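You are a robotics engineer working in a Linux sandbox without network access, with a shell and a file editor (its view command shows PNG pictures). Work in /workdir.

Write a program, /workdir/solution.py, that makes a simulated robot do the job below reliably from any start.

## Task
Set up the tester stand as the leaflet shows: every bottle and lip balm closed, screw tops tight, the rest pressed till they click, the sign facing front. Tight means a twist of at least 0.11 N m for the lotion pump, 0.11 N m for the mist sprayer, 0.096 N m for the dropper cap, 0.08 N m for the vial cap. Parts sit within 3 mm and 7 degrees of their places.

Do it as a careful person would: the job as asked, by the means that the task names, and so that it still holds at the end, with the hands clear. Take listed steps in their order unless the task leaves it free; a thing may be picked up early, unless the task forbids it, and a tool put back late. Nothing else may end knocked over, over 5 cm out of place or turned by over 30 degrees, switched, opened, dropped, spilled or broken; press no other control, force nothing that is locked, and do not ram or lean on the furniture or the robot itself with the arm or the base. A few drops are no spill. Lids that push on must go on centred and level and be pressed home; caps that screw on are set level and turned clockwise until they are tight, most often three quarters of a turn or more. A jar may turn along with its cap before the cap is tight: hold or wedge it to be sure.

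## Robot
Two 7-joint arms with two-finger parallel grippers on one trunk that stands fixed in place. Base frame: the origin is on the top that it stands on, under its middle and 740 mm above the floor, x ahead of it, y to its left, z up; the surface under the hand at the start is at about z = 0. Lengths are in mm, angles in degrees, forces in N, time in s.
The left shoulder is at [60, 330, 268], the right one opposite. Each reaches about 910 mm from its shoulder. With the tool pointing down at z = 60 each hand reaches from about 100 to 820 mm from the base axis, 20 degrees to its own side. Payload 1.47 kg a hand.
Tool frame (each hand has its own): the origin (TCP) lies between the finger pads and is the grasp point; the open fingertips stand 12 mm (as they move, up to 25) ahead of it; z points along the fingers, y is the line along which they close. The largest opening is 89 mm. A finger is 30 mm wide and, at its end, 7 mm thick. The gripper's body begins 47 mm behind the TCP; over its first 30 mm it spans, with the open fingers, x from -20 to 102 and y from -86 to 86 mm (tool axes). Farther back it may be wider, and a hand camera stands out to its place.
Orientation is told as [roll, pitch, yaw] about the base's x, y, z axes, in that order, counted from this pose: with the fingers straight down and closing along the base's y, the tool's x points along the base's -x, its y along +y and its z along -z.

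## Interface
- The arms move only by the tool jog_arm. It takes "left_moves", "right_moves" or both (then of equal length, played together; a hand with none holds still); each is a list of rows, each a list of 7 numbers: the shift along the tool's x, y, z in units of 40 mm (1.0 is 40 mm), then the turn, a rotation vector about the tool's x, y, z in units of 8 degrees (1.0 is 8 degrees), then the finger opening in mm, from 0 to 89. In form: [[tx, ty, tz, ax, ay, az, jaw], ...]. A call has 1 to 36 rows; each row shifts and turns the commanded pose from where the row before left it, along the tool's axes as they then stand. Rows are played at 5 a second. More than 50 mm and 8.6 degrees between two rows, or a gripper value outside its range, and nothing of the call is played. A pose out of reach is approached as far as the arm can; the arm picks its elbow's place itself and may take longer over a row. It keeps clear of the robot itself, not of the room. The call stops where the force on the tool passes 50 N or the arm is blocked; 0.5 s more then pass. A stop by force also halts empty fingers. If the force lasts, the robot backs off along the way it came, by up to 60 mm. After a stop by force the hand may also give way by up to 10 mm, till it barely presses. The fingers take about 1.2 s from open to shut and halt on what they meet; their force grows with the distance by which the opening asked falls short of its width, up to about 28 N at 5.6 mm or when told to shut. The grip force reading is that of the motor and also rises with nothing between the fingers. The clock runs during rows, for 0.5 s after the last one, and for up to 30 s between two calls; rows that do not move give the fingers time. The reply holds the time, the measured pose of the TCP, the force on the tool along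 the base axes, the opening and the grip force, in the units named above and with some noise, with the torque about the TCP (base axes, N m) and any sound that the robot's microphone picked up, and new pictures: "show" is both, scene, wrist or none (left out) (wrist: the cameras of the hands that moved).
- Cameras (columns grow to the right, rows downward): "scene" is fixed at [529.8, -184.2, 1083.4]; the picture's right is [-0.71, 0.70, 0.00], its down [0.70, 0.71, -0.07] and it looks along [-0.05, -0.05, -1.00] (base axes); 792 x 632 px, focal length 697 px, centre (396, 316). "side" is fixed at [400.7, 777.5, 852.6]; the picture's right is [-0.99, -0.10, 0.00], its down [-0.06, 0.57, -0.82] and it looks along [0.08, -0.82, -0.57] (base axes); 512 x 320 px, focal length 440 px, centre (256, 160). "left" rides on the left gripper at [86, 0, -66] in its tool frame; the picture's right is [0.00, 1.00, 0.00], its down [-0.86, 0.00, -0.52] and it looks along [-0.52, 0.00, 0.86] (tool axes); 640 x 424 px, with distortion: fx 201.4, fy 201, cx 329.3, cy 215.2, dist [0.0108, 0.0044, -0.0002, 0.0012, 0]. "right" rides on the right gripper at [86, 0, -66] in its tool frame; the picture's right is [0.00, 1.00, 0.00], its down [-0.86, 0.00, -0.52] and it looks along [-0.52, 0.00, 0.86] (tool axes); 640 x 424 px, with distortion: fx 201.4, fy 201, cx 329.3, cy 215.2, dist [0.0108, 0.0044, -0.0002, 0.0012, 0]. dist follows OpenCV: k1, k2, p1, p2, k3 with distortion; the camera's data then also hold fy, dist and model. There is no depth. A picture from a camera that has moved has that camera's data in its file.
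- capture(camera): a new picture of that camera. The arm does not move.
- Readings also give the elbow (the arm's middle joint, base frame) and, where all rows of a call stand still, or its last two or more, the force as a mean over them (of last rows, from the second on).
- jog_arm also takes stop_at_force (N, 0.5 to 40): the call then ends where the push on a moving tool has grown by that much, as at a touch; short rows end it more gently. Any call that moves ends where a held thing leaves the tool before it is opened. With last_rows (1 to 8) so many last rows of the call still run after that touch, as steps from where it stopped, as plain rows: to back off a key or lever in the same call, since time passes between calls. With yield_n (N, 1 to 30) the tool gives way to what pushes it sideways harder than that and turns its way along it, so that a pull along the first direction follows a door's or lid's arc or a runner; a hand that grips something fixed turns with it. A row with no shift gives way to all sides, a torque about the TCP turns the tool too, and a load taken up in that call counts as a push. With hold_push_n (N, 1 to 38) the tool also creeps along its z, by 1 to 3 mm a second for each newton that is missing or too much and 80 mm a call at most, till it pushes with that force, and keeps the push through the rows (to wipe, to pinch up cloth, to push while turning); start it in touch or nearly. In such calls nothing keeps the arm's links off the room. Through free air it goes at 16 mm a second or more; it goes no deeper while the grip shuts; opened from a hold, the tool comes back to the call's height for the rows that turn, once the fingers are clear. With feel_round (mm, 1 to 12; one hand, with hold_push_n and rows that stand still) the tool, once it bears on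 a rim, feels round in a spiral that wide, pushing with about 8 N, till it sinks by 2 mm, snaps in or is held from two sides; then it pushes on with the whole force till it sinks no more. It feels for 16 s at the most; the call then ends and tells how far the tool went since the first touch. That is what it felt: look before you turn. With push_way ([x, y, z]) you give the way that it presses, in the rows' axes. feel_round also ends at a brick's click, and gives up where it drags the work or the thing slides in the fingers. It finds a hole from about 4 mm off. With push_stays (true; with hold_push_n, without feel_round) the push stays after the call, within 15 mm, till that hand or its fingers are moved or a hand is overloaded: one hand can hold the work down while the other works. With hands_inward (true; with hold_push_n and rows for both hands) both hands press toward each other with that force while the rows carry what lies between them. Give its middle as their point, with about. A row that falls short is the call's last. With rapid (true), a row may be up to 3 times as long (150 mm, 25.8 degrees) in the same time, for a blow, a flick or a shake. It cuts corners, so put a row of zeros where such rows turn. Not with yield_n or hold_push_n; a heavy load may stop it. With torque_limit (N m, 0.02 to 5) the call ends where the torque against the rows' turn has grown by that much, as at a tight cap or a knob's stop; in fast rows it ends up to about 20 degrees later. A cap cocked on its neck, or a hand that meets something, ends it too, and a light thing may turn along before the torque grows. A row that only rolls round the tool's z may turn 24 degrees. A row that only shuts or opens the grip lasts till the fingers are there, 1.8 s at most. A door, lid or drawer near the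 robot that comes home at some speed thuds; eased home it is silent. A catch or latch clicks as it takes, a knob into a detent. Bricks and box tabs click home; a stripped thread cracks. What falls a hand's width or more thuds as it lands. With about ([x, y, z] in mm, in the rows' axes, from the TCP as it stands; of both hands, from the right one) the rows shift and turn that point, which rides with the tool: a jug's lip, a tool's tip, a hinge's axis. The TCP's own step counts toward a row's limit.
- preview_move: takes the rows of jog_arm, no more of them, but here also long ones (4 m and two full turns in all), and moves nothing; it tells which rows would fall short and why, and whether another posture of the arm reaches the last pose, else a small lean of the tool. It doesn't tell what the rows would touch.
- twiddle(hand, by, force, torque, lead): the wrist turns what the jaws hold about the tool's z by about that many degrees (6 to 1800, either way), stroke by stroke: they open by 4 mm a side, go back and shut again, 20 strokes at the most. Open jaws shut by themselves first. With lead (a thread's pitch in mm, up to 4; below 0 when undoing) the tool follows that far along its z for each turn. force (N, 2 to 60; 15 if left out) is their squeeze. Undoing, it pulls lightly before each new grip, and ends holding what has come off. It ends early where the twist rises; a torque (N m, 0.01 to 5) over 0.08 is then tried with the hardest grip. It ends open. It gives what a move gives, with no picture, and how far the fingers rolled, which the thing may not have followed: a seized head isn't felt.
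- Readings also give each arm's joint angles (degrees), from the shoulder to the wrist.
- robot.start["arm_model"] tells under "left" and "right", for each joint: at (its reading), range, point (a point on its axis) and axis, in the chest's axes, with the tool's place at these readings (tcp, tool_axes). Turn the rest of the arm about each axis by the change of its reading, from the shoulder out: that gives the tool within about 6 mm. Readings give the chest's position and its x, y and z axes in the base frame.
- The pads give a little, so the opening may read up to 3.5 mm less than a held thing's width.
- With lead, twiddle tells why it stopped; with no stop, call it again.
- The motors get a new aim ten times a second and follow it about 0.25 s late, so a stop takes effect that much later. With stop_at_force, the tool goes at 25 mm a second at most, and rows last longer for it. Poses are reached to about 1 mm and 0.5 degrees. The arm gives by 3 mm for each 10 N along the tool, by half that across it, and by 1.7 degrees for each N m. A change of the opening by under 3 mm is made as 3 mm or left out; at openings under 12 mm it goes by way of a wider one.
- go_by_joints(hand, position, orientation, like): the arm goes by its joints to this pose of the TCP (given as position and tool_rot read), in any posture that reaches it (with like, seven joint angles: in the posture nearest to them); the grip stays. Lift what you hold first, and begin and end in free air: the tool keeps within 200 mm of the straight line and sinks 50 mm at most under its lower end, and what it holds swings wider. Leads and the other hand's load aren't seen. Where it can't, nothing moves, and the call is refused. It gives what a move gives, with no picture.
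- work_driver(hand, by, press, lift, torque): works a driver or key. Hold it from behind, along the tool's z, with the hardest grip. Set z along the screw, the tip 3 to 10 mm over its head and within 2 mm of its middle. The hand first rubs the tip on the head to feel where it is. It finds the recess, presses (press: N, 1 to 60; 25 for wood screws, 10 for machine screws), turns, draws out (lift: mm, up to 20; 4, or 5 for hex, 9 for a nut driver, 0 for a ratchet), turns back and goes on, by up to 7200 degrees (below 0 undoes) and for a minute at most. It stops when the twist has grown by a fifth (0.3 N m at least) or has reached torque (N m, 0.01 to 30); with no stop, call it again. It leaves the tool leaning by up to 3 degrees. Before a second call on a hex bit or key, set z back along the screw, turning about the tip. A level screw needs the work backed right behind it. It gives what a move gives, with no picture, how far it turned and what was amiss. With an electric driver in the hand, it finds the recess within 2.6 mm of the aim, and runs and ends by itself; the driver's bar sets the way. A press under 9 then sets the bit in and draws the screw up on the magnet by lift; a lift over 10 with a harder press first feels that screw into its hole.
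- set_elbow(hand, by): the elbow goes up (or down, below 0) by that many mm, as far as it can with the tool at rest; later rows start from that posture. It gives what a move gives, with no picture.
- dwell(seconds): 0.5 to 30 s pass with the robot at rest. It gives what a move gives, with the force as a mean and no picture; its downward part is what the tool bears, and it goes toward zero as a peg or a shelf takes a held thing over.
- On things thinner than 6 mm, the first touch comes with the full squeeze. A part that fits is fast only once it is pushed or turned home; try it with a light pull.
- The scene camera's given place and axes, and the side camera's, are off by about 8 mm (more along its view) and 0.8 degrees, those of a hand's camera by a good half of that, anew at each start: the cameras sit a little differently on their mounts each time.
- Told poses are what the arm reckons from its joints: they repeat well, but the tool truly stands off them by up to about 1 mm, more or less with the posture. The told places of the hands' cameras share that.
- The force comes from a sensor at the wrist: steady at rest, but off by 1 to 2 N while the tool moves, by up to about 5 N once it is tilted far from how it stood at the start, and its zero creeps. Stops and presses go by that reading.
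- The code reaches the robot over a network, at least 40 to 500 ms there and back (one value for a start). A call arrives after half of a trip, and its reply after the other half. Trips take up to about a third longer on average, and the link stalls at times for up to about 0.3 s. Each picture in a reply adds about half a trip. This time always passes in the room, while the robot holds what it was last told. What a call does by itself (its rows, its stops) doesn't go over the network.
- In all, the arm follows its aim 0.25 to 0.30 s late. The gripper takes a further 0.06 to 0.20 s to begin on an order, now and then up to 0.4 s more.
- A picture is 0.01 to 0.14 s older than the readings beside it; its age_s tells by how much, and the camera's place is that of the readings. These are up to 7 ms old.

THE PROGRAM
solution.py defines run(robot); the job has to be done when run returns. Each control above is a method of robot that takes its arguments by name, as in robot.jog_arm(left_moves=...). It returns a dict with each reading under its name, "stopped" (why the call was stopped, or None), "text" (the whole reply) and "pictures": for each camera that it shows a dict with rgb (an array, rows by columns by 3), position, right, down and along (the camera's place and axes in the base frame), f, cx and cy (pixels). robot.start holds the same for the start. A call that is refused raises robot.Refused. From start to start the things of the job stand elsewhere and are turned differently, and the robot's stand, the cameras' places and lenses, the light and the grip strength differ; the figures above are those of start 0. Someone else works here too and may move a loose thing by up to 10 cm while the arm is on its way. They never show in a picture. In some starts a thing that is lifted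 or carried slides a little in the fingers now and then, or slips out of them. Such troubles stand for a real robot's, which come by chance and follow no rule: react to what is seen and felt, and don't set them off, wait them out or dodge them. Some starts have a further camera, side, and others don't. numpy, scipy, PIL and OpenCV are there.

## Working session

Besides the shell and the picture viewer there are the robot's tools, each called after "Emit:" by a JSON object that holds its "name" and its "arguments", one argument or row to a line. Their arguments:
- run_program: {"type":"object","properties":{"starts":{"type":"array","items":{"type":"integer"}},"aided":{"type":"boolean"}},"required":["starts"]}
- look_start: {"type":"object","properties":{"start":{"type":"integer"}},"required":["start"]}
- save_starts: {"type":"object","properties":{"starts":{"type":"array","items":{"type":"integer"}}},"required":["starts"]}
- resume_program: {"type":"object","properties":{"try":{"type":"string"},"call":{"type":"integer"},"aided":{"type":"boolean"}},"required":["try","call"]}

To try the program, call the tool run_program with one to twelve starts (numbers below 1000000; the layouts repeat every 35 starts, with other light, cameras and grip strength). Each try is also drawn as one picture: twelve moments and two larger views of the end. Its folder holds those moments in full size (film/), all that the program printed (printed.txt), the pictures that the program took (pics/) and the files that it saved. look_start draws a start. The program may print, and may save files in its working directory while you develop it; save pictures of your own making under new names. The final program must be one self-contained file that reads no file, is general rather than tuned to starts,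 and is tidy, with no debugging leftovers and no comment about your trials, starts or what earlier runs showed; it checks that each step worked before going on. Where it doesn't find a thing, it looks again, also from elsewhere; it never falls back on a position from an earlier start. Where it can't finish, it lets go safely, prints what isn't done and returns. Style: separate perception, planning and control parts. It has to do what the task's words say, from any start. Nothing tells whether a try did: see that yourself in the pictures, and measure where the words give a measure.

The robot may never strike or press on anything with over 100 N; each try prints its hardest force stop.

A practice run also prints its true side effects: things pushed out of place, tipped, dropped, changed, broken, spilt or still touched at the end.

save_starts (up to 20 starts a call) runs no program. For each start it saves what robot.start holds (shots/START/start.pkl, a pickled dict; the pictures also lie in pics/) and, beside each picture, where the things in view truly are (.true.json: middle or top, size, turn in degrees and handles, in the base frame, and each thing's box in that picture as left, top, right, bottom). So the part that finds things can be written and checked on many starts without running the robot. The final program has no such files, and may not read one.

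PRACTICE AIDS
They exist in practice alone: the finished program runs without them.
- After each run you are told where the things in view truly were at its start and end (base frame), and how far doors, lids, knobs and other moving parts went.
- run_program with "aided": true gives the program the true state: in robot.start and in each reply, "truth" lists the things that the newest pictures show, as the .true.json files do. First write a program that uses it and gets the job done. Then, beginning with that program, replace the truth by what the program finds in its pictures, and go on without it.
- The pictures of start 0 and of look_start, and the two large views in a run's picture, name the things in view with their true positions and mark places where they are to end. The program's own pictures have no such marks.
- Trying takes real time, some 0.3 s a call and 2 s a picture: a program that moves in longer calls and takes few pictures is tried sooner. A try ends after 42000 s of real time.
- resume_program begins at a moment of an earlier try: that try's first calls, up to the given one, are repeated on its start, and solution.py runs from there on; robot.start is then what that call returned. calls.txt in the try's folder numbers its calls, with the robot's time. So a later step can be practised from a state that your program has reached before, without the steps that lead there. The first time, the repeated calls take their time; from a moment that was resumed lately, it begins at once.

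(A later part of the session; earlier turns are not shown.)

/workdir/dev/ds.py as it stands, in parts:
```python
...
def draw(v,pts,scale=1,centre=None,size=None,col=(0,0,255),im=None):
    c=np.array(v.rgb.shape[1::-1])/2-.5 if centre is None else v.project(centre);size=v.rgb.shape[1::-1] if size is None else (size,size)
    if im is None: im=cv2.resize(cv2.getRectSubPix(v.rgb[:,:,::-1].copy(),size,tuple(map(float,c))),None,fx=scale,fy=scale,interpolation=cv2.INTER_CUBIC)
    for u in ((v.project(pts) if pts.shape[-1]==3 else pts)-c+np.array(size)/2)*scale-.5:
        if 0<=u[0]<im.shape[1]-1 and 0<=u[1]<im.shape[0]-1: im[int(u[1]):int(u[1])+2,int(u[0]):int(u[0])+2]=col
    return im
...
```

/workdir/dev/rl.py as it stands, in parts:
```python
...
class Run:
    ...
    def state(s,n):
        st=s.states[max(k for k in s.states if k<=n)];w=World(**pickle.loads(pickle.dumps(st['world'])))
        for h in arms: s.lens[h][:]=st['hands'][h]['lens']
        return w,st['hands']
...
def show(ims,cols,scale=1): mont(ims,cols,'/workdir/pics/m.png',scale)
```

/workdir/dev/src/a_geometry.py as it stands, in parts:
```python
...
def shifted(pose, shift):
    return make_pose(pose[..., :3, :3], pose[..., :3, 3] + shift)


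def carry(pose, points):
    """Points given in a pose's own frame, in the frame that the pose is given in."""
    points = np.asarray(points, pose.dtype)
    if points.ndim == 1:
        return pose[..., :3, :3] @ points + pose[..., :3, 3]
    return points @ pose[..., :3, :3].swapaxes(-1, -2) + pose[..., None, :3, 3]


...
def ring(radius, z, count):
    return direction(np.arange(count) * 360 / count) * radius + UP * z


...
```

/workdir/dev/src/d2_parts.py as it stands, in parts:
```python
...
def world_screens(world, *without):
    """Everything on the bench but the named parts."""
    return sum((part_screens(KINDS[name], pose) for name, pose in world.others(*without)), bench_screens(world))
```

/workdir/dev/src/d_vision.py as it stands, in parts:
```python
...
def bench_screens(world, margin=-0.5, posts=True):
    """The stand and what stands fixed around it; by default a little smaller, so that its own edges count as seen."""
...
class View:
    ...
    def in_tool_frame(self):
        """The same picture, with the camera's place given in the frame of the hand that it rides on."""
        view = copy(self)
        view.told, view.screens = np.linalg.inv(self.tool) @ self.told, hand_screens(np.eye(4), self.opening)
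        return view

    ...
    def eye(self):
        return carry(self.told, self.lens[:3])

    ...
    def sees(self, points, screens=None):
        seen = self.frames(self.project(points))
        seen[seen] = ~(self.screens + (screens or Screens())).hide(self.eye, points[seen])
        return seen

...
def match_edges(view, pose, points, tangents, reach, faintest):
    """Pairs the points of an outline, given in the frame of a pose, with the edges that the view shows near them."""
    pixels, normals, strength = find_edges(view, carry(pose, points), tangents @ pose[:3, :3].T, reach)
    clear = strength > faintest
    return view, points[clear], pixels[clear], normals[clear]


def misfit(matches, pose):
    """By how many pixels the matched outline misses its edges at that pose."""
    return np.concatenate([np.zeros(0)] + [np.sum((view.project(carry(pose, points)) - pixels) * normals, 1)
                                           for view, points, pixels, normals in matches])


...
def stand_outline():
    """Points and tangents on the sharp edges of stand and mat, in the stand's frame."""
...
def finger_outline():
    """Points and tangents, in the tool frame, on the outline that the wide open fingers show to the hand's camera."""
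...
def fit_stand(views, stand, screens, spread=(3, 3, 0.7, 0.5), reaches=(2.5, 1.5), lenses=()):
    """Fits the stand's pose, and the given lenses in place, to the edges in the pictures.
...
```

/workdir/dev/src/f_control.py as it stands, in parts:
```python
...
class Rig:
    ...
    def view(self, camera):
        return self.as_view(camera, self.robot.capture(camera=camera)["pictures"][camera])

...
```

```bash
cd /workdir/dev; cat > u7.py <<'E'
from u5 import *
def fshare(V):
    o=[]
    for nm in('left','right'):
        F=[v.in_tool_frame() for v in V if v.name==nm];m=[match_edges(v,np.eye(4),*finger_outline(),1.5,1.0) for v in F];o.append(round(np.sum(np.abs(misfit(m,np.eye(4)))<.7)/len(F)/len(finger_outline()[0]),2))
    return np.array(o)*10
for run in('024_start5','024_start8','024_start3'):
  R=Run(run);w,_=R.state(R.ns[0]);V=[R.view(n) for n in R.ns[:8]];L=[R.lens['left'],R.lens['right']];print(run)
  for off in [np.zeros(3),*ring(10,0,5)]:
    for l in L:l[:]=0
    p,sh=fit_stand(V,shifted(w.stand,off),world_screens(w),(15,15,.3,2),(10,7,5,4,3,2,1.5),L)
    if sh>.4: print(p[:3,3],round(sh,2),L[0][:3],L[1][:3],fshare(V))
R=Run('024_start5');w,_=R.state(R.ns[14]);ims=[]
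for n in (R.ns[1],R.ns[5]):
    v=R.view(n);P=carry(w.stand,stand_outline()[0]);im=draw(v,P[v.sees(P,bench_screens(w))],1.0);ims.append(draw(v,carry(v.tool,finger_outline()[0]),1.0,col=(0,255,0),im=im))
show(ims,2)
E
python u7.py
```

```text
024_start5
[ 516.5 -332.6   -0.1] 0.68 [ 0.2  1.  -3.4] [-1.9 -7.4  4. ] [1.2 6.5]
[ 517.1 -332.7   -0. ] 0.66 [-2.1 -1.7 -2.4] [-2.8 -7.9  2.6] [1.1 4.2]
[ 515.5 -330.4   -0. ] 0.67 [ 1.9 -1.  -5.3] [-1.6 -3.9  2.7] [1.4 0.2]
[ 514.8 -331.4   -0. ] 0.7 [-4.2 -1.1 -5. ] [-1.  -5.1  2.9] [2.  2.5]
024_start8
[ 516.6 -333.    -0.2] 0.78 [-3.7  1.7 -0.7] [-1.   1.   5.6] [8.8 6.5]
[ 516.6 -332.8   -0.1] 0.59 [1.7 0.9 0.2] [-1.   0.8  5.7] [0.7 6.4]
[ 519.3 -332.9    0.1] 0.42 [-5.3 -2.6 -0.5] [-1.1  0.8  1.6] [2.6 3.9]
[ 516.6 -333.    -0.2] 0.78 [-3.7  1.7 -0.7] [-1.   1.   5.6] [8.8 6.4]
[ 516.6 -332.8   -0.1] 0.61 [0.2 1.7 0.4] [-0.9  0.8  5.6] [1.6 6.4]
024_start3
[ 517.2 -333.8   -0.1] 0.4 [-1.7  1.1 -4.5] [-1.7 -0.7 -0.3] [8.1 3. ]
[ 516.2 -332.6   -0.1] 0.83 [-2.2  0.4 -4.5] [-4.9  4.3 -3.8] [8.  8.4]
[ 516.7 -332.9   -0.1] 0.66 [-2.1  0.7 -4.5] [-5.   4.4 -4.1] [8.1 8.4]
```

View /workdir/pics/m.png

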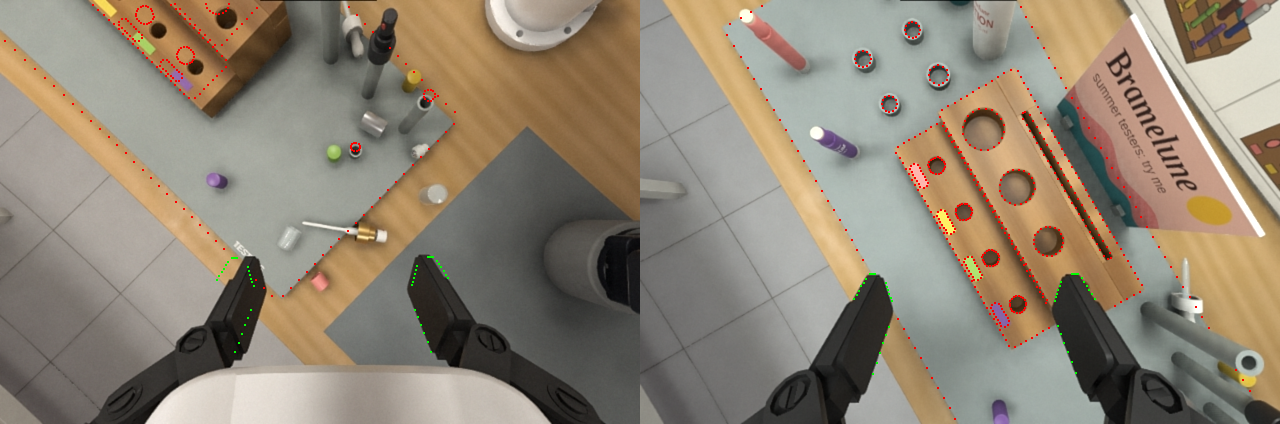

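```bash
cd /workdir; wc -l dev/src/*; ls dev; ls runs | tail -20
```

```text
# NOTES (keep up to date; context gets compacted)
## Task facts
Leaflet steps (keep order): 1 stand (already there) 2 bottles into upper holes (lotion,mist,serum,vial from -u to +u) 3 pump/sprayer/dropper (screw), roller (press)
4 wide cover(lotion), slim cover(mist), vial cap(screw) 5 tubes pink,yellow,green,purple 6 balm caps (same colours) 7 sign in slot. No labels in leaflet -> yaw free.
Stand frame S: origin stand centre on table, u = base yaw 135, v = back (base 225). start0 origin (515.55,-332.75); starts 1,14,25,31: (480.4,-296.9).
Stand u+-130, v -75..75, step at v=-15, z 30 / 50; upper holes v=16.4 u=-92,-24,40,98 r=21,18,15,11.3 floor z=34; lower holes v=-43.6 u=+-30,+-90 r 9.3; slot v 56.8..64.2 u+-86
Mat u+-360, v -180..140, z=8 (things on it wake and roll slowly once anything on it is touched). Sign starts at v=120 (170x4x110, z 8..118). Table: v>-228,u>-505. Wall v~565, cork board ~535 (elbow hit it at v=482!).
Posts (u,v,top): A(173,87,~102) B(252,90, holds sprayer) C(318,90,66) D(295,21.5,20); rings r~12.5 h~16 at u=-185.5,-245.5 v=-55.5; u=-186,-246,-306 v=11.4
Truth list lacks balm caps; its yaw is useless for lying things. Lying at start: pump,dropper,roller,vial cap,slim cover nearly always; wide cover, serum, vial, tubes sometimes.
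## Robot
xArm7; j7 dead zone when camera side points to own shoulder. jog = min-norm IK (predictable), go_by_joints = linear in joints. tip(w)=sqrt(3025-(w/2-9)^2)-30.
TR(yaw,tilt): tilt>0 camera side up; camera side dir = yaw+180. Camera looks straight down at tilt 31. Table-level tilt range about -40..65.
Hand cam mount error up to 9 mm along view, f 0.5%, centre 1-2 px: calibrate on the stand edges (0.2 px).
Exploration helpers: dev/xk.py, dev/xv.py (not for the final file). Write logs to a file (printed tail costs tokens). Each run reply costs ~1.3k tokens per start.
      0 dev/src/__pycache__
    169 dev/src/a_geometry.py
    125 dev/src/b_robot.py
    173 dev/src/c_things.py
     83 dev/src/d2_parts.py
    359 dev/src/d3_search.py
    152 dev/src/d4_judge.py
    378 dev/src/d_vision.py
    548 dev/src/e_planning.py
    211 dev/src/f_control.py
    141 dev/src/g_scout.py
    252 dev/src/h_skills.py
    125 dev/src/i_job.py
   2716 total
__pycache__
armfit.py
build.py
cal1.py
cal2.py
cal3.py
collect.py
dry.py
drycollect.py
dryjob.py
ds.py
ed.py
exp.py
harness.py
lg.sh
measure.py
mont.py
old
out.txt
pics.pkl
prof.py
rect.py
resume.txt
rl.py
show.py
src
t1.py
t2.py
t3.py
t4.py
t5.py
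t6.py
t7.py
t8.py
tclose.py
top.py
tposes.py
tsearch.py
u1.py
u2.py
u3.py
u4.py
u5.py
u6.py
u7.py
v1.py
v10.py
v2.py
v3.py
v4.py
v5.py
v6.py
v7.py
v8.py
v9.py
worlds
x1.py
xk.py
xv.py
017_start0
018_start0
019_start0
020_start0
020_start12
020_start2
020_start20
020_start21
020_start30
021_start0
022_start0
023_start0
024_start1
024_start2
024_start3
024_start4
024_start5
024_start8
025_start8
026_start8wc: dev/src/__pycache__: Is a directory
```

```bash
cd /workdir/dev; cat src/d_vision.py
```

```text
from c_things import *
# ======================================================================================================================
# PERCEPTION: pictures, what hides what, and edges
# ======================================================================================================================

LENS_SPREAD = np.array([4, 4, 6, 0.7, 0.7, 0.7, 0.7, 2, 2, 0.5])     # shift, turn, focal length %, centre, distortion %
FAINTEST_EDGE = 0.2


@dataclass
class Screens:
    """Things that block the view: boxes as (pose, low corner, high corner) and rods as (end, end, radius)."""

    boxes: list = field(default_factory=list)
    rods: list = field(default_factory=list)

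    def __add__(self, other):
        return Screens(self.boxes + other.boxes, self.rods + other.rods)

    def hide(self, eye, points):
        """Which of the points cannot be seen from the eye."""
        sight = (points - eye).astype(np.float32)
        hidden = np.zeros(len(points), bool)
        for pose, low, high in self.boxes:
            start, pace = (eye - pose[:3, 3]) @ pose[:3, :3], 1 / (pose[:3, :3].T.astype(np.float32) @ sight.T + 1e-9)
            a, b = (np.float32(corner - start)[:, None] * pace for corner in (low, high))
            hidden |= np.maximum(np.minimum(a, b).max(0), 0) < np.minimum(np.maximum(a, b).min(0), 1)
        square = np.sum(sight ** 2, 1)
        for a, b, radius in self.rods:
            axis, length = unit(b - a).astype(np.float32), np.linalg.norm(b - a)
            start = (eye - a).astype(np.float32)
            rise, level = sight @ axis + 1e-9, start @ axis
            across = start - level * axis
            flat = square - rise ** 2 + 1e-6
            closest = -(sight @ across) / flat
            half = np.sqrt(np.maximum(closest ** 2 - (across @ across - radius ** 2) / flat, 0))
            ends = -level / rise, (length - level) / rise
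            hidden |= (np.maximum(np.maximum(closest - half, np.minimum(*ends)), 0)
                       < np.minimum(np.minimum(closest + half, np.maximum(*ends)), 1))
        return hidden


def hand_screens(tool, opening):
    tip, inner = fingertip(opening), opening / 2
    boxes = [(tool, (-26, -56, -140), (26, 56, -43))]
    for side in (tool, tool @ upright(np.zeros(3), 180.0)):
        boxes += [(side, (-17.5, inner - 0.7, tip - 60), (17.5, inner + 8.5, tip + 1.5)),
                  (side, (-10, inner, tip - 45), (10, inner + 15, tip - 6)),
                  (side, (-16, inner, -90), (16, inner + 24, tip - 38)),
                  (side, (-16, inner, -90), (16, 57 + 0.42 * opening, tip - 50))]
    return Screens(boxes)


def arm_screens(arm, joints, with_hand):
    balls = np.vstack([arm.shoulder * [1, 1, 0], arm.balls(joints)[:None if with_hand else arm.WRIST_BALL]])
    return Screens(rods=[(a - 40 * unit(b - a), b + 40 * unit(b - a), 62) for a, b in zip(balls, balls[1:])])


def post_screens(world, margin):
    return Screens(rods=[(*carry(world.stand, [(x, y, 0), (x, y, top + margin)]), radius + margin)
                         for x, y, radius, _, top in POSTS])


def bench_screens(world, margin=-0.5, posts=True):
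    """The stand and what stands fixed around it; by default a little smaller, so that its own edges count as seen."""
    x, y = STAND_HALF_LENGTH + margin, STAND_HALF_DEPTH + margin
    boxes = [(world.stand, (-x, -y, 0), (x, y, LOW_TOP + margin)),
             (world.stand, (-x, STAND_STEP - margin, 0), (x, y, HIGH_TOP + margin))]
    if world.leaflet is not None:
        board = world.leaflet @ make_pose(turn(0, LEAFLET_SLOPE), np.zeros(3))
        boxes.append((board, (-LEAFLET_WIDTH / 2 - 8, -8, -12), (LEAFLET_WIDTH / 2 + 8, LEAFLET_HEIGHT + 8, 10)))
        boxes.append((world.leaflet, (-LEAFLET_WIDTH / 2 - 8, -8, -1), (LEAFLET_WIDTH / 2 + 8, 300, 3)))
    feet = [(foot, foot + UP * 20, 70) for foot in SHOULDER * [(1, 1, 0), (1, -1, 0)]]
    fixed = Screens(boxes, feet + [(np.zeros(3), UP * 800, 75)])
    return fixed + post_screens(world, margin) if posts else fixed


class View:
    """A picture with its camera. The lens holds corrections to the camera's data and is shared by its pictures.

    tool and opening tell how the hand stood, if the camera rides on one.
    """

    def __init__(self, picture, lens, screens, tool=None, opening=0.0):
        self.rgb = np.ascontiguousarray(picture["rgb"], np.uint8)
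        self.lens, self.screens, self.tool, self.opening = lens, screens, tool, opening
        left, _, right = np.linalg.svd(np.transpose([picture["right"], picture["down"], picture["along"]]))
        self.told = make_pose(left @ right, picture["position"])
        self.focal = np.array([picture["f"], picture.get("fy", picture["f"])])
        self.centre = np.array([picture["cx"], picture["cy"]])
        self.distortion = np.array(picture.get("dist", np.zeros(5)), float)

    def in_tool_frame(self):
        """The same picture, with the camera's place given in the frame of the hand that it rides on."""
        view = copy(self)
        view.told, view.screens = np.linalg.inv(self.tool) @ self.told, hand_screens(np.eye(4), self.opening)
        return view

    @property
    def eye(self):
        return carry(self.told, self.lens[:3])

    def project(self, points):
        """Pixel places of points; far outside the picture for what lies behind or beside the camera."""
        axes = self.told[:3, :3] @ cv2.Rodrigues(np.radians(self.lens[3:6]))[0]
        local = (points - self.eye.astype(points.dtype)) @ axes.astype(points.dtype)
        depth = np.maximum(local[..., 2], 1e-3)
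        x, y = (local[..., 0] / depth).clip(-2.5, 2.5), (local[..., 1] / depth).clip(-2.5, 2.5)
        k1, k2, p1, p2, k3 = self.distortion.tolist()
        r = x * x + y * y
        gain = 1 + r * (k1 + float(self.lens[9]) / 100 + r * (k2 + r * k3))
        (fx, fy), (cx, cy) = (self.focal * (1 + self.lens[6] / 100)).tolist(), (self.centre + self.lens[7:9]).tolist()
        return np.stack([(x * gain + 2 * p1 * x * y + p2 * (r + 2 * x * x)) * fx + cx,
                         (y * gain + p1 * (r + 2 * y * y) + 2 * p2 * x * y) * fy + cy], -1)

    def rays(self, pixels):
        """Directions in which the camera sees these pixels."""
        axes = self.told[:3, :3] @ cv2.Rodrigues(np.radians(self.lens[3:6]))[0]
        flat = bent = (pixels - self.centre - self.lens[7:9]) / (self.focal * (1 + self.lens[6] / 100))
        for _ in range(3):
            r = np.sum(flat ** 2, -1, keepdims=True)
            flat = bent / (1 + r * (self.distortion[0] + r * self.distortion[1]))
        return unit(flat @ axes[:, :2].T + axes[:, 2])

    def frames(self, pixels):
        rows, columns = self.rgb.shape[:2]
        return (pixels > 3).all(-1) & (pixels[..., 0] < columns - 4) & (pixels[..., 1] < rows - 4)

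    def sees(self, points, screens=None):
        seen = self.frames(self.project(points))
        seen[seen] = ~(self.screens + (screens or Screens())).hide(self.eye, points[seen])
        return seen

    def tones(self):
        """Logarithms of the colours, in which light and shade only add a constant."""
        return np.log(self.rgb.astype(np.float32) + 12)


def sample(image, pixels, smooth=cv2.INTER_LINEAR):
    flat = pixels.reshape(-1, 2).astype(np.float32)
    padded = np.resize(flat, (len(flat) // 1024 + 1, 1024, 2)) if len(flat) else np.zeros((1, 1024, 2), np.float32)
    values = cv2.remap(image, padded, None, smooth, borderMode=cv2.BORDER_REPLICATE)
    return values.reshape(-1, *image.shape[2:])[:len(flat)].reshape(pixels.shape[:-1] + image.shape[2:])


def warmth(view):
    """How much each pixel looks like bare wood, from -1 (grey or cold) to 1."""
    tones = cv2.blur(view.tones(), (3, 3))
    return np.clip((tones[..., 0] - tones[..., 2] - 0.36) / 0.12, -1, 1)


def find_edges(view, points, tangents, reach):
    """Looks across an outline, up to reach pixels each way, for the picture's edges.

    Returns for each point the pixel found, the normal of the outline there and the strength of the edge.
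    """
    pixels = view.project(points)
    normals = unit(view.project(points + 0.2 * tangents) - pixels)[:, ::-1] * [-1, 1]
    offsets = np.arange(-reach - 1.0, reach + 1.01, 0.5)
    lines = pixels[:, None] + normals[:, None] * offsets[:, None]
    sideways = normals[:, None, ::-1] * [-0.8, 0.8]
    image = view.rgb.astype(np.float32)
    colours = sum(sample(image, lines + k * sideways, cv2.INTER_CUBIC) for k in (-2, -1, 0, 1, 2)) / 5
    colours = np.sqrt(np.maximum(colours, 0) + 20)
    slope, offsets = np.linalg.norm(colours[:, 2:] - colours[:, :-2], axis=2), offsets[1:-1]
    peaks = (slope[:, 1:-1] >= slope[:, :-2]) & (slope[:, 1:-1] > slope[:, 2:])
    score = peaks * np.sqrt(slope[:, 1:-1]) * np.exp(-0.5 * (offsets[1:-1] / reach) ** 2)
    rows, best = np.arange(len(points)), score.argmax(1) + 1
    before, peak, after = (slope[rows, best + k] for k in (-1, 0, 1))
    shift = offsets[best] + 0.25 * (before - after) / np.minimum(before - 2 * peak + after, -1e-6)
    return pixels + normals * shift[:, None], normals, peak * (score.max(1) > 0)


def match_edges(view, pose, points, tangents, reach, faintest):
    """Pairs the points of an outline, given in the frame of a pose, with the edges that the view shows near them."""
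    pixels, normals, strength = find_edges(view, carry(pose, points), tangents @ pose[:3, :3].T, reach)
    clear = strength > faintest
    return view, points[clear], pixels[clear], normals[clear]


def misfit(matches, pose):
    """By how many pixels the matched outline misses its edges at that pose."""
    return np.concatenate([np.zeros(0)] + [np.sum((view.project(carry(pose, points)) - pixels) * normals, 1)
                                           for view, points, pixels, normals in matches])


def circle_outline(centre, radius, count):
    spokes = ring(1.0, 0.0, count)
    return centre + radius * spokes, np.cross(UP, spokes)


def line_outline(a, b, spacing):
    a, b = np.array(a, float), np.array(b, float)
    count = max(int(np.linalg.norm(b - a) / spacing), 2)
    share = (np.arange(count)[:, None] + 0.7) / (count + 0.4)
    return a + share * (b - a), np.tile(unit(b - a), (count, 1))


def rectangle_outline(x0, x1, y0, y1, z, spacing):
    corners = [(x0, y0, z), (x1, y0, z), (x1, y1, z), (x0, y1, z)]
    return joined([line_outline(corners[i - 1], corners[i], spacing) for i in range(4)])


def joined(outlines):
    return tuple(np.concatenate(part) for part in zip(*outlines))


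def settle(residuals, start, scale, priors, rounds=3):
    """Robust least squares by Gauss-Newton steps. Returns the values found and their information matrix.

    residuals(x) are distances in pixels; those well beyond scale count little. priors(x) are plain residuals.
    """
    x = np.array(start, float)
    for _ in range(rounds):
        errors = residuals(x)
        weights = 1 / (1 + (errors / scale) ** 2) / scale

        def stacked(at):
            return np.r_[residuals(at) * weights, priors(at)]

        here = np.r_[errors * weights, priors(x)]
        jacobian = np.transpose([(stacked(x + step) - here) / 1e-3 for step in np.eye(len(x)) * 1e-3])
        information = jacobian.T @ jacobian
        x -= np.linalg.solve(information + 1e-9 * np.eye(len(x)), jacobian.T @ here)
    return x, information


# ======================================================================================================================
# PERCEPTION: the stand, the cameras' own errors and the leaflet
# ======================================================================================================================


def spot_stand(views):
    """The stand's rough pose, from the pattern of wooden stand, grey mat and wooden bench."""
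    cell = 6.0
    ground = sheet(-402, 1302, -1200, 600, MAT_TOP, cell)
    total, count = np.zeros(len(ground), np.float32), np.full(len(ground), 0.3, np.float32)
    for view in views:
        seen = view.sees(ground) & (np.linalg.norm(ground - view.eye, axis=1) < 3 * view.eye[2])
        total[seen] += sample(warmth(view), view.project(ground[seen]))
        count += seen
    ground = ground.reshape(-1, len(np.unique(ground[:, 0])), 3)
    wood = np.pad((total / count).reshape(ground.shape[:2]), 75)
    grid = sheet(-450, 450, -450, 450, 0, cell).reshape(151, 151, 3)

    def match(heading):
        local = grid @ turn(2, heading)
        beyond_mat = outside(local, MAT)
        on_stand = (np.abs(local[..., :2]) < (STAND_HALF_LENGTH, STAND_HALF_DEPTH)).all(-1)
        pattern = np.select([on_stand, beyond_mat < 0, beyond_mat < 45], [2.0, -1.0, 1.5], 0.0).astype(np.float32)
        _, score, _, (column, row) = cv2.minMaxLoc(cv2.matchTemplate(wood, pattern, cv2.TM_CCORR))
        return score / np.abs(pattern).sum(), heading, ground[row, column] * [1, 1, 0]

    rough = max(map(match, np.arange(0.0, 360, 5)), key=lambda found: found[0])[1]
    score, heading, origin = max(map(match, rough + np.arange(-4, 4.1, 0.5)), key=lambda found: found[0])
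    return upright(origin, heading) if score > 0.25 else None


@lru_cache(maxsize=None)
def stand_outline():
    """Points and tangents on the sharp edges of stand and mat, in the stand's frame."""
    x, y = STAND_HALF_LENGTH, STAND_HALF_DEPTH
    edges = [rectangle_outline(*MAT, MAT_TOP, 14), rectangle_outline(-x, x, STAND_STEP, y, HIGH_TOP, 7),
             rectangle_outline(-x, x, -y, STAND_STEP, LOW_TOP, 7),
             rectangle_outline(-SLOT_HALF_LENGTH, SLOT_HALF_LENGTH, SLOT_ROW - SLOT_HALF_WIDTH,
                               SLOT_ROW + SLOT_HALF_WIDTH, HIGH_TOP, 7)]
    for name, radius in HOLES.items():
        across, row, _ = KINDS[name].home
        edges.append(circle_outline((across, row, HIGH_TOP if row > STAND_STEP else LOW_TOP), radius, 20))
        if row < STAND_STEP:
            edges.append(rectangle_outline(across - 14.1, across + 14.1, -71.6, -61.4, LOW_TOP, 4))
    edges += [circle_outline((across, row, top), bore, 12) for across, row, _, bore, top in POSTS[2:]]
    return joined(edges)


@lru_cache(maxsize=None)
def finger_outline():
    """Points and tangents, in the tool frame, on the outline that the wide open fingers show to the hand's camera."""
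    tip = fingertip(WIDEST)
    lines = [((16, 51.3, tip - 17), (16, 51.3, tip - 3)), ((-16, 45.25, tip - 33), (-16, 45.25, tip - 6)),
             ((-9, 45.05, tip), (10, 45.05, tip)), ((16, 47.5, tip - 1.8), (16, 50.8, tip - 1.8))]
    return joined([line_outline(*np.array(line) * [1, side, 1], np.linalg.norm(np.subtract(*line)) / 6.1)
                   for line in lines for side in (-1, 1)])


def moved(pose, change):
    """A pose after a shift (x, y, z) and a turn about the vertical."""
    return make_pose(turn(2, change[3]) @ pose[:3, :3], pose[:3, 3] + change[:3])


def fit_stand(views, stand, screens, spread=(3, 3, 0.7, 0.5), reaches=(2.5, 1.5), lenses=()):
    """Fits the stand's pose, and the given lenses in place, to the edges in the pictures.

    Where the fingers are wide open, their outline ties the lenses to the hands.
    Returns the pose and the share of the stand's edges in view that lie where it puts them.
    """
    points, tangents = stand_outline()
    spreads = np.concatenate([spread, *[LENS_SPREAD for _ in lenses]])
    x = np.concatenate([np.zeros(4), *lenses])
    finger_views = [view.in_tool_frame() for view in views if lenses and view.opening > WIDEST - 1]

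    def adopt(values):
        for i, lens in enumerate(lenses):
            lens[:] = values[4:].reshape(len(lenses), -1)[i]
        return moved(stand, values[:4])

    def residuals(values):
        pose = adopt(values)
        return np.concatenate([misfit(matches, pose), misfit(fingers, np.eye(4))])

    for reach in reaches:
        pose, matches, looked = adopt(x), [], 0
        placed, hidden = carry(pose, points), screens + bench_screens(World(pose))
        for view in views:
            seen = view.sees(placed, hidden) & (np.linalg.norm(placed - view.eye, axis=1) < 480)
            matches.append(match_edges(view, pose, points[seen], tangents[seen], reach, 0.3))
            looked += seen.sum()
        fingers = [match_edges(view, np.eye(4), *finger_outline(), reach, 1.0) for view in finger_views if reach < 5]
        x, _ = settle(residuals, x, 0.3 * reach, lambda values: 3 * values / spreads)
    return adopt(x), np.sum(np.abs(misfit(matches, adopt(x))) < 0.7) / max(looked, 40)


def fit_stand_afresh(views, stand, screens, lenses):
    """Fits the stand's pose, and the lenses in place, from all around its rough place. Returns the best fit_stand()."""
    rough, fits = spot_stand(views), []
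    for centre in [stand] + ([] if rough is None else [rough]):
        for offset in np.vstack([np.zeros(3), ring(10, 0, 5)]):
            for lens in lenses:
                lens[:] = 0
            fit = fit_stand(views, shifted(centre, offset), screens, (15, 15, 0.3, 2), (10, 7, 5, 4, 3, 2, 1.5),
                            lenses)
            fits.append((fit, np.copy(lenses)))
    best, values = max(fits, key=lambda entry: entry[0][1])
    for lens, value in zip(lenses, values):
        lens[:] = value
    return best


def find_board(views, maps, stand, width, height, slope, start, searches):
    """The pose (the middle of its lower edge) of a board that is low in the maps and has high values around it.

    Its lower edge counts if it leans, else its upper edge. searches: (spans, spacings, step across the edge), from
    coarse to fine, for its place along the stand's x and y and its heading.
    """
    half, level, low, high = (width / 2, 0, 0, 150) if slope < 90 else (width / 2, height, 55, height)
    edges = [((-half, level), (half, level), (0, -1 if level else 1)),
             ((-half, low), (-half, high), (1, 0)), ((half, low), (half, high), (-1, 0))]
    rims = [line_outline((*a, 3), (*b, 3), width / 30)[0] for a, b, _ in edges]
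    inward = np.vstack([np.tile((*way, 0), (len(rim), 1)) for rim, (_, _, way) in zip(rims, edges)])

    def scores(poses, step):
        total = np.zeros(len(poses))
        for sign in (1, -1):
            points = carry(poses.astype(np.float32), (np.vstack(rims) + sign * step * inward) @ turn(0, slope).T)
            for view, values in zip(views, maps):
                seen = view.sees(points.reshape(-1, 3)).reshape(points.shape[:2])
                total -= sign * (sample(values, view.project(points)) * seen).sum(1)
        return total

    best, rest = np.array([*start, 0.0]), UP * MAT_TOP * (slope == 90)
    for spans, spacings, step in searches:
        tries = best + np.stack(np.meshgrid(*[steps(-a, a, b) for a, b in zip(spans, spacings)]), -1).reshape(-1, 3)
        score = scores(stand @ upright(tries * [1, 1, 0] + rest, tries[:, 2]), step)
        best = tries[score.argmax()]
    return stand @ upright(best * [1, 1, 0] + rest, best[2]) if score.max() > 25 else None


def find_leaflet(views, stand):
    """The leaflet's pose, from where its pale sheet hides the wooden bench; None if it is not seen."""
    return find_board(views, [warmth(view) for view in views], stand, LEAFLET_WIDTH, LEAFLET_HEIGHT, LEAFLET_SLOPE,
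                      (0, 230), [((200, 100, 21), (16, 8, 3), 9), ((16, 8, 3), (2, 2, 0.75), 3)])


def find_sign(views, stand):
    """The pose of the sign where it stands behind the stand, from its pink face; None if it is not seen."""
    not_pink = [np.clip((0.03 - cv2.blur(view.tones(), (3, 3)) @ np.float32([1, -2, 1])) / 0.05, -1, 1) for view in views]
    return find_board(views, not_pink, stand, KINDS["sign"].length, KINDS["sign"].height, 90, (0, 150),
                      [((110, 72, 40), (11, 8, 8), 8), ((11, 8, 8), (2, 2, 1.5), 3)])
```

```bash
cd /workdir/dev; cat src/g_scout.py; cat u5.py; cat rl.py
```

```text
from f_control import *
# ======================================================================================================================
# CONTROL: looking for things
# ======================================================================================================================


class Scout:
    """Moves the hands' cameras about to keep the world up to date."""

    ROUNDS = ({"left": ((210, -50), (330, -60), (350, 110)),
               "right": ((-320, -20), (-170, -20), (-20, -40), (120, 0), (240, 60))},
              {"left": ((420, 10), (290, 150), (270, -130)),
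               "right": ((-390, 90), (-250, -130), (-230, 110), (-60, -140), (90, -140), (170, 130))})
    OVER_PARTS, OVER_LEAFLET, LOOKING_JAW = 120.0, 280.0, 56.0

    def __init__(self, rig):
        self.rig, self.looks = rig, dict.fromkeys(KINDS, 0)

    @property
    def world(self):
        return self.rig.world

    def look_at(self, hand, points, sights, distance, room, screens=Screens()):
        """Views of the points from about these directions; those that cannot be had are left out."""
        views = []
        hand.rise()
        hand.set_jaw(max(hand.jaw, self.LOOKING_JAW))
        for sight in sights:
            joints = plan_view(hand.arm, room, hand.joints, hand.opening, points, sight, distance, screens)
            try:
                if joints is not None:
                    self.rig.travel(hand, joints, room)
                    views.append(self.rig.view(hand.side))
            except Trouble as trouble:
                print(f"A view is left out: {trouble}.")
        return views

    def look_down(self, hand, spots):
        """Views from well above spots on the bench."""
        room = self.rig.room(hand, blanket=self.OVER_LEAFLET if self.world.leaflet is None else self.OVER_PARTS)
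        return [view for spot in spots for view in self.look_at(hand, spot[None], [-UP], 250.0, room)]

    def look_round(self, spots):
        """Views of the whole bench."""
        views = []
        for hand in self.rig.hands:
            if hand is self.rig.right or self.world.parts:
                self.rig.park(self.rig.other(hand))
            views += self.look_down(hand, carry(self.world.stand, [(x, y, MAT_TOP) for x, y in spots[hand.side]]))
        return views

    def first_glance(self):
        """Finds the stand roughly in the first pictures, or else in new ones from higher up."""
        rig = self.rig
        views = [rig.as_view(camera, picture) for camera, picture in rig.robot.start["pictures"].items()]
        for _ in range(3):
            stand = spot_stand(views)
            if stand is not None:
                return World(stand, find_leaflet(views, stand))
            for hand in rig.hands:
                hand.glide(shifted(hand.pose, UP * 50))
            views = [rig.view(camera) for camera in ("scene", "left", "right")]
        raise Trouble("the stand is not to be seen")

    def survey(self):
        """Finds the stand, the leaflet and the parts, and calibrates the hands' cameras on the stand's edges."""
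        rig, views = self.rig, []
        world, lenses = self.first_glance(), [hand.lens for hand in rig.hands]
        rig.world = world
        for spots in self.ROUNDS:
            views += self.look_round(spots)
            world.stand, share = fit_stand_afresh(views, world.stand, world_screens(world), lenses)
            print("CALIBRATE", f"{share:.2f}", world.stand[:3, 3], *[lens.round(2).tolist() for lens in lenses])  # DEBUG
            leaflet = find_leaflet(views, world.stand)
            world.leaflet = world.leaflet if leaflet is None else leaflet
            self.find(views, [name for name in KINDS if name not in world.parts])
            print("SURVEY", world.missing, {n: carry(np.linalg.inv(world.stand), world.middle(n)).round().tolist() + [round(azimuth(p[:3, 2])) * int(is_lying(p)), round(angle_between(p[:3, 2], UP))] for n, p in world.parts.items()})  # DEBUG
            if share > 0.5 and leaflet is not None and not world.missing:
                break
        if share < 0.4 or world.leaflet is None:
            raise Trouble("the stand and the leaflet cannot be measured")
        room = rig.room(rig.right, blanket=self.OVER_PARTS if world.missing else Room.NOTHING)
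        for across, heading, elevation in ((60, 150, -50), (60, 60, -70), (-60, 10, -50), (-40, -90, -60)):
            point = carry(world.stand, [(across, 0, HIGH_TOP)])
            views += self.look_at(rig.right, point, [world.stand[:3, :3] @ direction(heading, elevation)], 150.0, room)
        world.stand, share = fit_stand(views, world.stand, world_screens(world), (3, 3, 0.3, 0.5), (3, 2, 1.5, 1.5), lenses)
        print("CALIBRATE", f"{share:.2f}", world.stand[:3, 3], *[lens.round(2).tolist() for lens in lenses])  # DEBUG

    def find(self, views, wanted, centre=None, radius=np.inf):
        """Updates the world from the views, searching them afresh for the wanted parts."""
        world = self.world
        if not views:
            return
        if "sign" in wanted:
            known = [world.parts["sign"]] if "sign" in world.parts else []
            poses = (sign_pose(views, world, pose) for pose in [*known, find_sign(views, world.stand)] if pose is not None)
            pose = next((pose for pose in poses if pose is not None), None)
            world.missing = world.missing - {"sign"} if pose is not None else world.missing | {"sign"}
            world.parts.update({} if pose is None else {"sign": pose})
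        take_stock(views, world, [name for name in wanted if name != "sign"], centre, radius)

    def look_closely(self, hand, name):
        """Views of a loose part from two sides, of a lying one towards its ends; of a small grey one from a third side.

        Each time that a part is looked at anew, the sides are turned on a little.
        """
        world, kind = self.world, KINDS[name]
        pose, middle = world.parts[name], world.middle(name)
        across = pose[:3, 2] if is_lying(pose) else np.cross(UP, middle - hand.arm.shoulder)
        first = azimuth(pose[:3, 1] if kind.length else across) + (0, 25, -25)[self.looks[name] % 3]
        sides = (0, 90, 180) if kind.height < 35 and kind.paints[0][1] in GREYS else (0, 180)
        self.looks[name] += 1
        distance = 150.0 if kind.height < 35 or is_lying(pose) else 200.0
        return self.look_at(hand, carry(pose, kind.skin(12)), direction(first + np.array(sides), -55.0), distance,
                            self.rig.room(hand), world_screens(world, name))

    def search(self, names):
        """Looks for missing parts: first around where they were, then all over the bench."""
        world, hand = self.world, self.rig.right
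        for name in names:
            if name in world.missing and name in world.parts:
                centre = world.middle(name) * [1, 1, 0]
                self.rig.park(self.rig.left)
                self.find(self.look_down(hand, centre + ring(70, MAT_TOP, 3)), [name], centre, 160)
        for spots in self.ROUNDS:
            if world.missing & set(names):
                self.find(self.look_round(spots), list(world.missing))

    def locate(self, hand, name):
        """Makes sure where a loose part is and how it lies."""
        for _ in range(3):
            self.search([name])
            if name in self.world.missing:
                break
            self.rig.park(self.rig.other(hand))
            before = self.world.middle(name)
            self.find(self.look_closely(hand, name), [name], before, 60)
            print("LOCATE", name, self.world.missing, carry(np.linalg.inv(self.world.stand), self.world.middle(name)), self.world.middle(name) - before, f"h{azimuth(self.world.parts[name][:3, 2]):.0f} t{angle_between(self.world.parts[name][:3, 2], UP):.0f}")  # DEBUG
            if name not in self.world.missing and np.linalg.norm(self.world.middle(name) - before) < 30:
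                return
        raise Trouble(f"the {name} is not to be found")
"""re-runs the survey offline, and saves the world"""
from rl import *
NAMES={'header sign':'sign','wide clear cover':'wide cover','slim clear cover':'slim cover'}
def truth(s):
    T=[]
    for c in('scene','left','right','side'):
        f=f'/workdir/shots/{s%35}/pics/000_{c}.true.json'
        if os.path.exists(f): T+=[t for t in json.load(open(f))['things'] if all(np.linalg.norm(np.array(t['centre'])-u['centre'])>8 for u in T)]
    return T
def compare(w,s):
    out=[];T=truth(s)
    for n,p in w.parts.items():
        if n.endswith(' cap') and n.split()[0] in COLOURS: continue
        c=carry(p,UP*KINDS[n].height/2);cand=[t for t in T if NAMES.get(t['name'],t['name'])==('lip balm tube' if 'tube' in n else n)]
        if not cand: out.append(f'{n}:?');continue
        t=min(cand,key=lambda t:np.linalg.norm(t['centre']-c));d=np.linalg.norm(t['centre']-c);a=abs(t['tilt']-angle_between(p[:3,2],UP))
        if d>2.5 or a>8: out.append(f'{n}:{d:.0f}mm {a:.0f}deg')
    return out
if __name__=='__main__':
  for run in sys.argv[1:]:
    s=int(run.split('start')[1]);R=Run(run);w,_=R.state(R.ns[0]);V=[R.view(n) for n in R.ns[:8]];t=time.process_time();L=[R.lens['left'],R.lens['right']]
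    w.stand,sh=fit_stand_afresh(V,w.stand,world_screens(w),L);w.leaflet=find_leaflet(V,w.stand);t1=time.process_time()-t
    p=find_sign(V,w.stand);w.parts['sign']=sign_pose(V,w,p);take_stock(V,w,[n for n in KINDS if n!='sign'])
    print(run,w.stand[:3,3],round(sh,2),f'{t1:.0f}s {time.process_time()-t:.0f}s',w.missing,compare(w,s),flush=True)
    pickle.dump(dict(vars(w)),open(f'/workdir/dev/worlds/{s%35}.pkl','wb'))
"""Development only: views of a full run, with the log."""
from harness import *
from i_job import *
from mont import mont
from ds import draw,arms
def toolof(r,h='right'): return make_pose(Rotation.from_euler("xyz",r[h+'_tool_rot'],degrees=True).as_matrix()@tool_axes(180.,0.),r[h+'_position'])
class Run:
    def __init__(s,run,keep=None):
        import glob
        s.dir=sorted(glob.glob(f'/workdir/runs/{run}*'))[0];s.lens={c:np.zeros(10) for c in('left','right','scene','side')};s.P={}
        fh=open(s.dir+'/pics.pkl','rb');files=sorted(glob.glob(s.dir+'/pics/*.png'),key=lambda x:int(x.split('/')[-1].split('_')[0]));by={};s.states={}
        for x in files: by.setdefault(x.split('_')[-1][:-4],[]).append(x)
        while True:
            try: e=pickle.load(fh)
            except EOFError: break
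            if e[0]=='pic' and by.get(e[2]):
                _,n,c,p,r=e;p.update(n=n,name=c,reading=r,file=by[c].pop(0))
                if n: s.P[n]=p
            if e[0]=='state': s.states[e[1]]=e[2]
        s.log=open(s.dir+'/out.txt').read().split('\n');s.ns=sorted(s.P)
    def view(s,n):
        p=dict(s.P[n]);p['rgb']=cv2.imread(p['file'])[:,:,::-1].copy();r=p['reading'];sc=Screens();name=p['name']
        for h,a in arms.items():
            sc+=arm_screens(a,np.array(r[h+'_joint angles']),h!=name)
            if h==name: sc+=hand_screens(toolof(r,h),r[h+'_grip_width'])
        v=View(p,s.lens[name],sc,toolof(r,name) if name in arms else None,r[name+'_grip_width'] if name in arms else 0);v.n=n;v.name=name;v.reading=r
        if name in arms: v.tool=toolof(r,name);v.width=r[name+'_grip_width']
        return v
    def before(s,word,count=1):
        """[(log line, picture numbers just before it)]"""
        out=[];pics=[]
        for l in s.log:
            m=re.match(r'#(\d+) pic',l)
            if m: pics.append(int(m.group(1)))
            elif l.startswith(word): out.append((l,pics[-count:]))
        return out
    def state(s,n):
        st=s.states[max(k for k in s.states if k<=n)];w=World(**pickle.loads(pickle.dumps(st['world'])))
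        for h in arms: s.lens[h][:]=st['hands'][h]['lens']
        return w,st['hands']
def seen_outline(v,k,pose,sp=1.5):
    p,_=part_outline(k,pose,v.eye,sp);return carry(pose,p)
def show(ims,cols,scale=1): mont(ims,cols,'/workdir/pics/m.png',scale)
```

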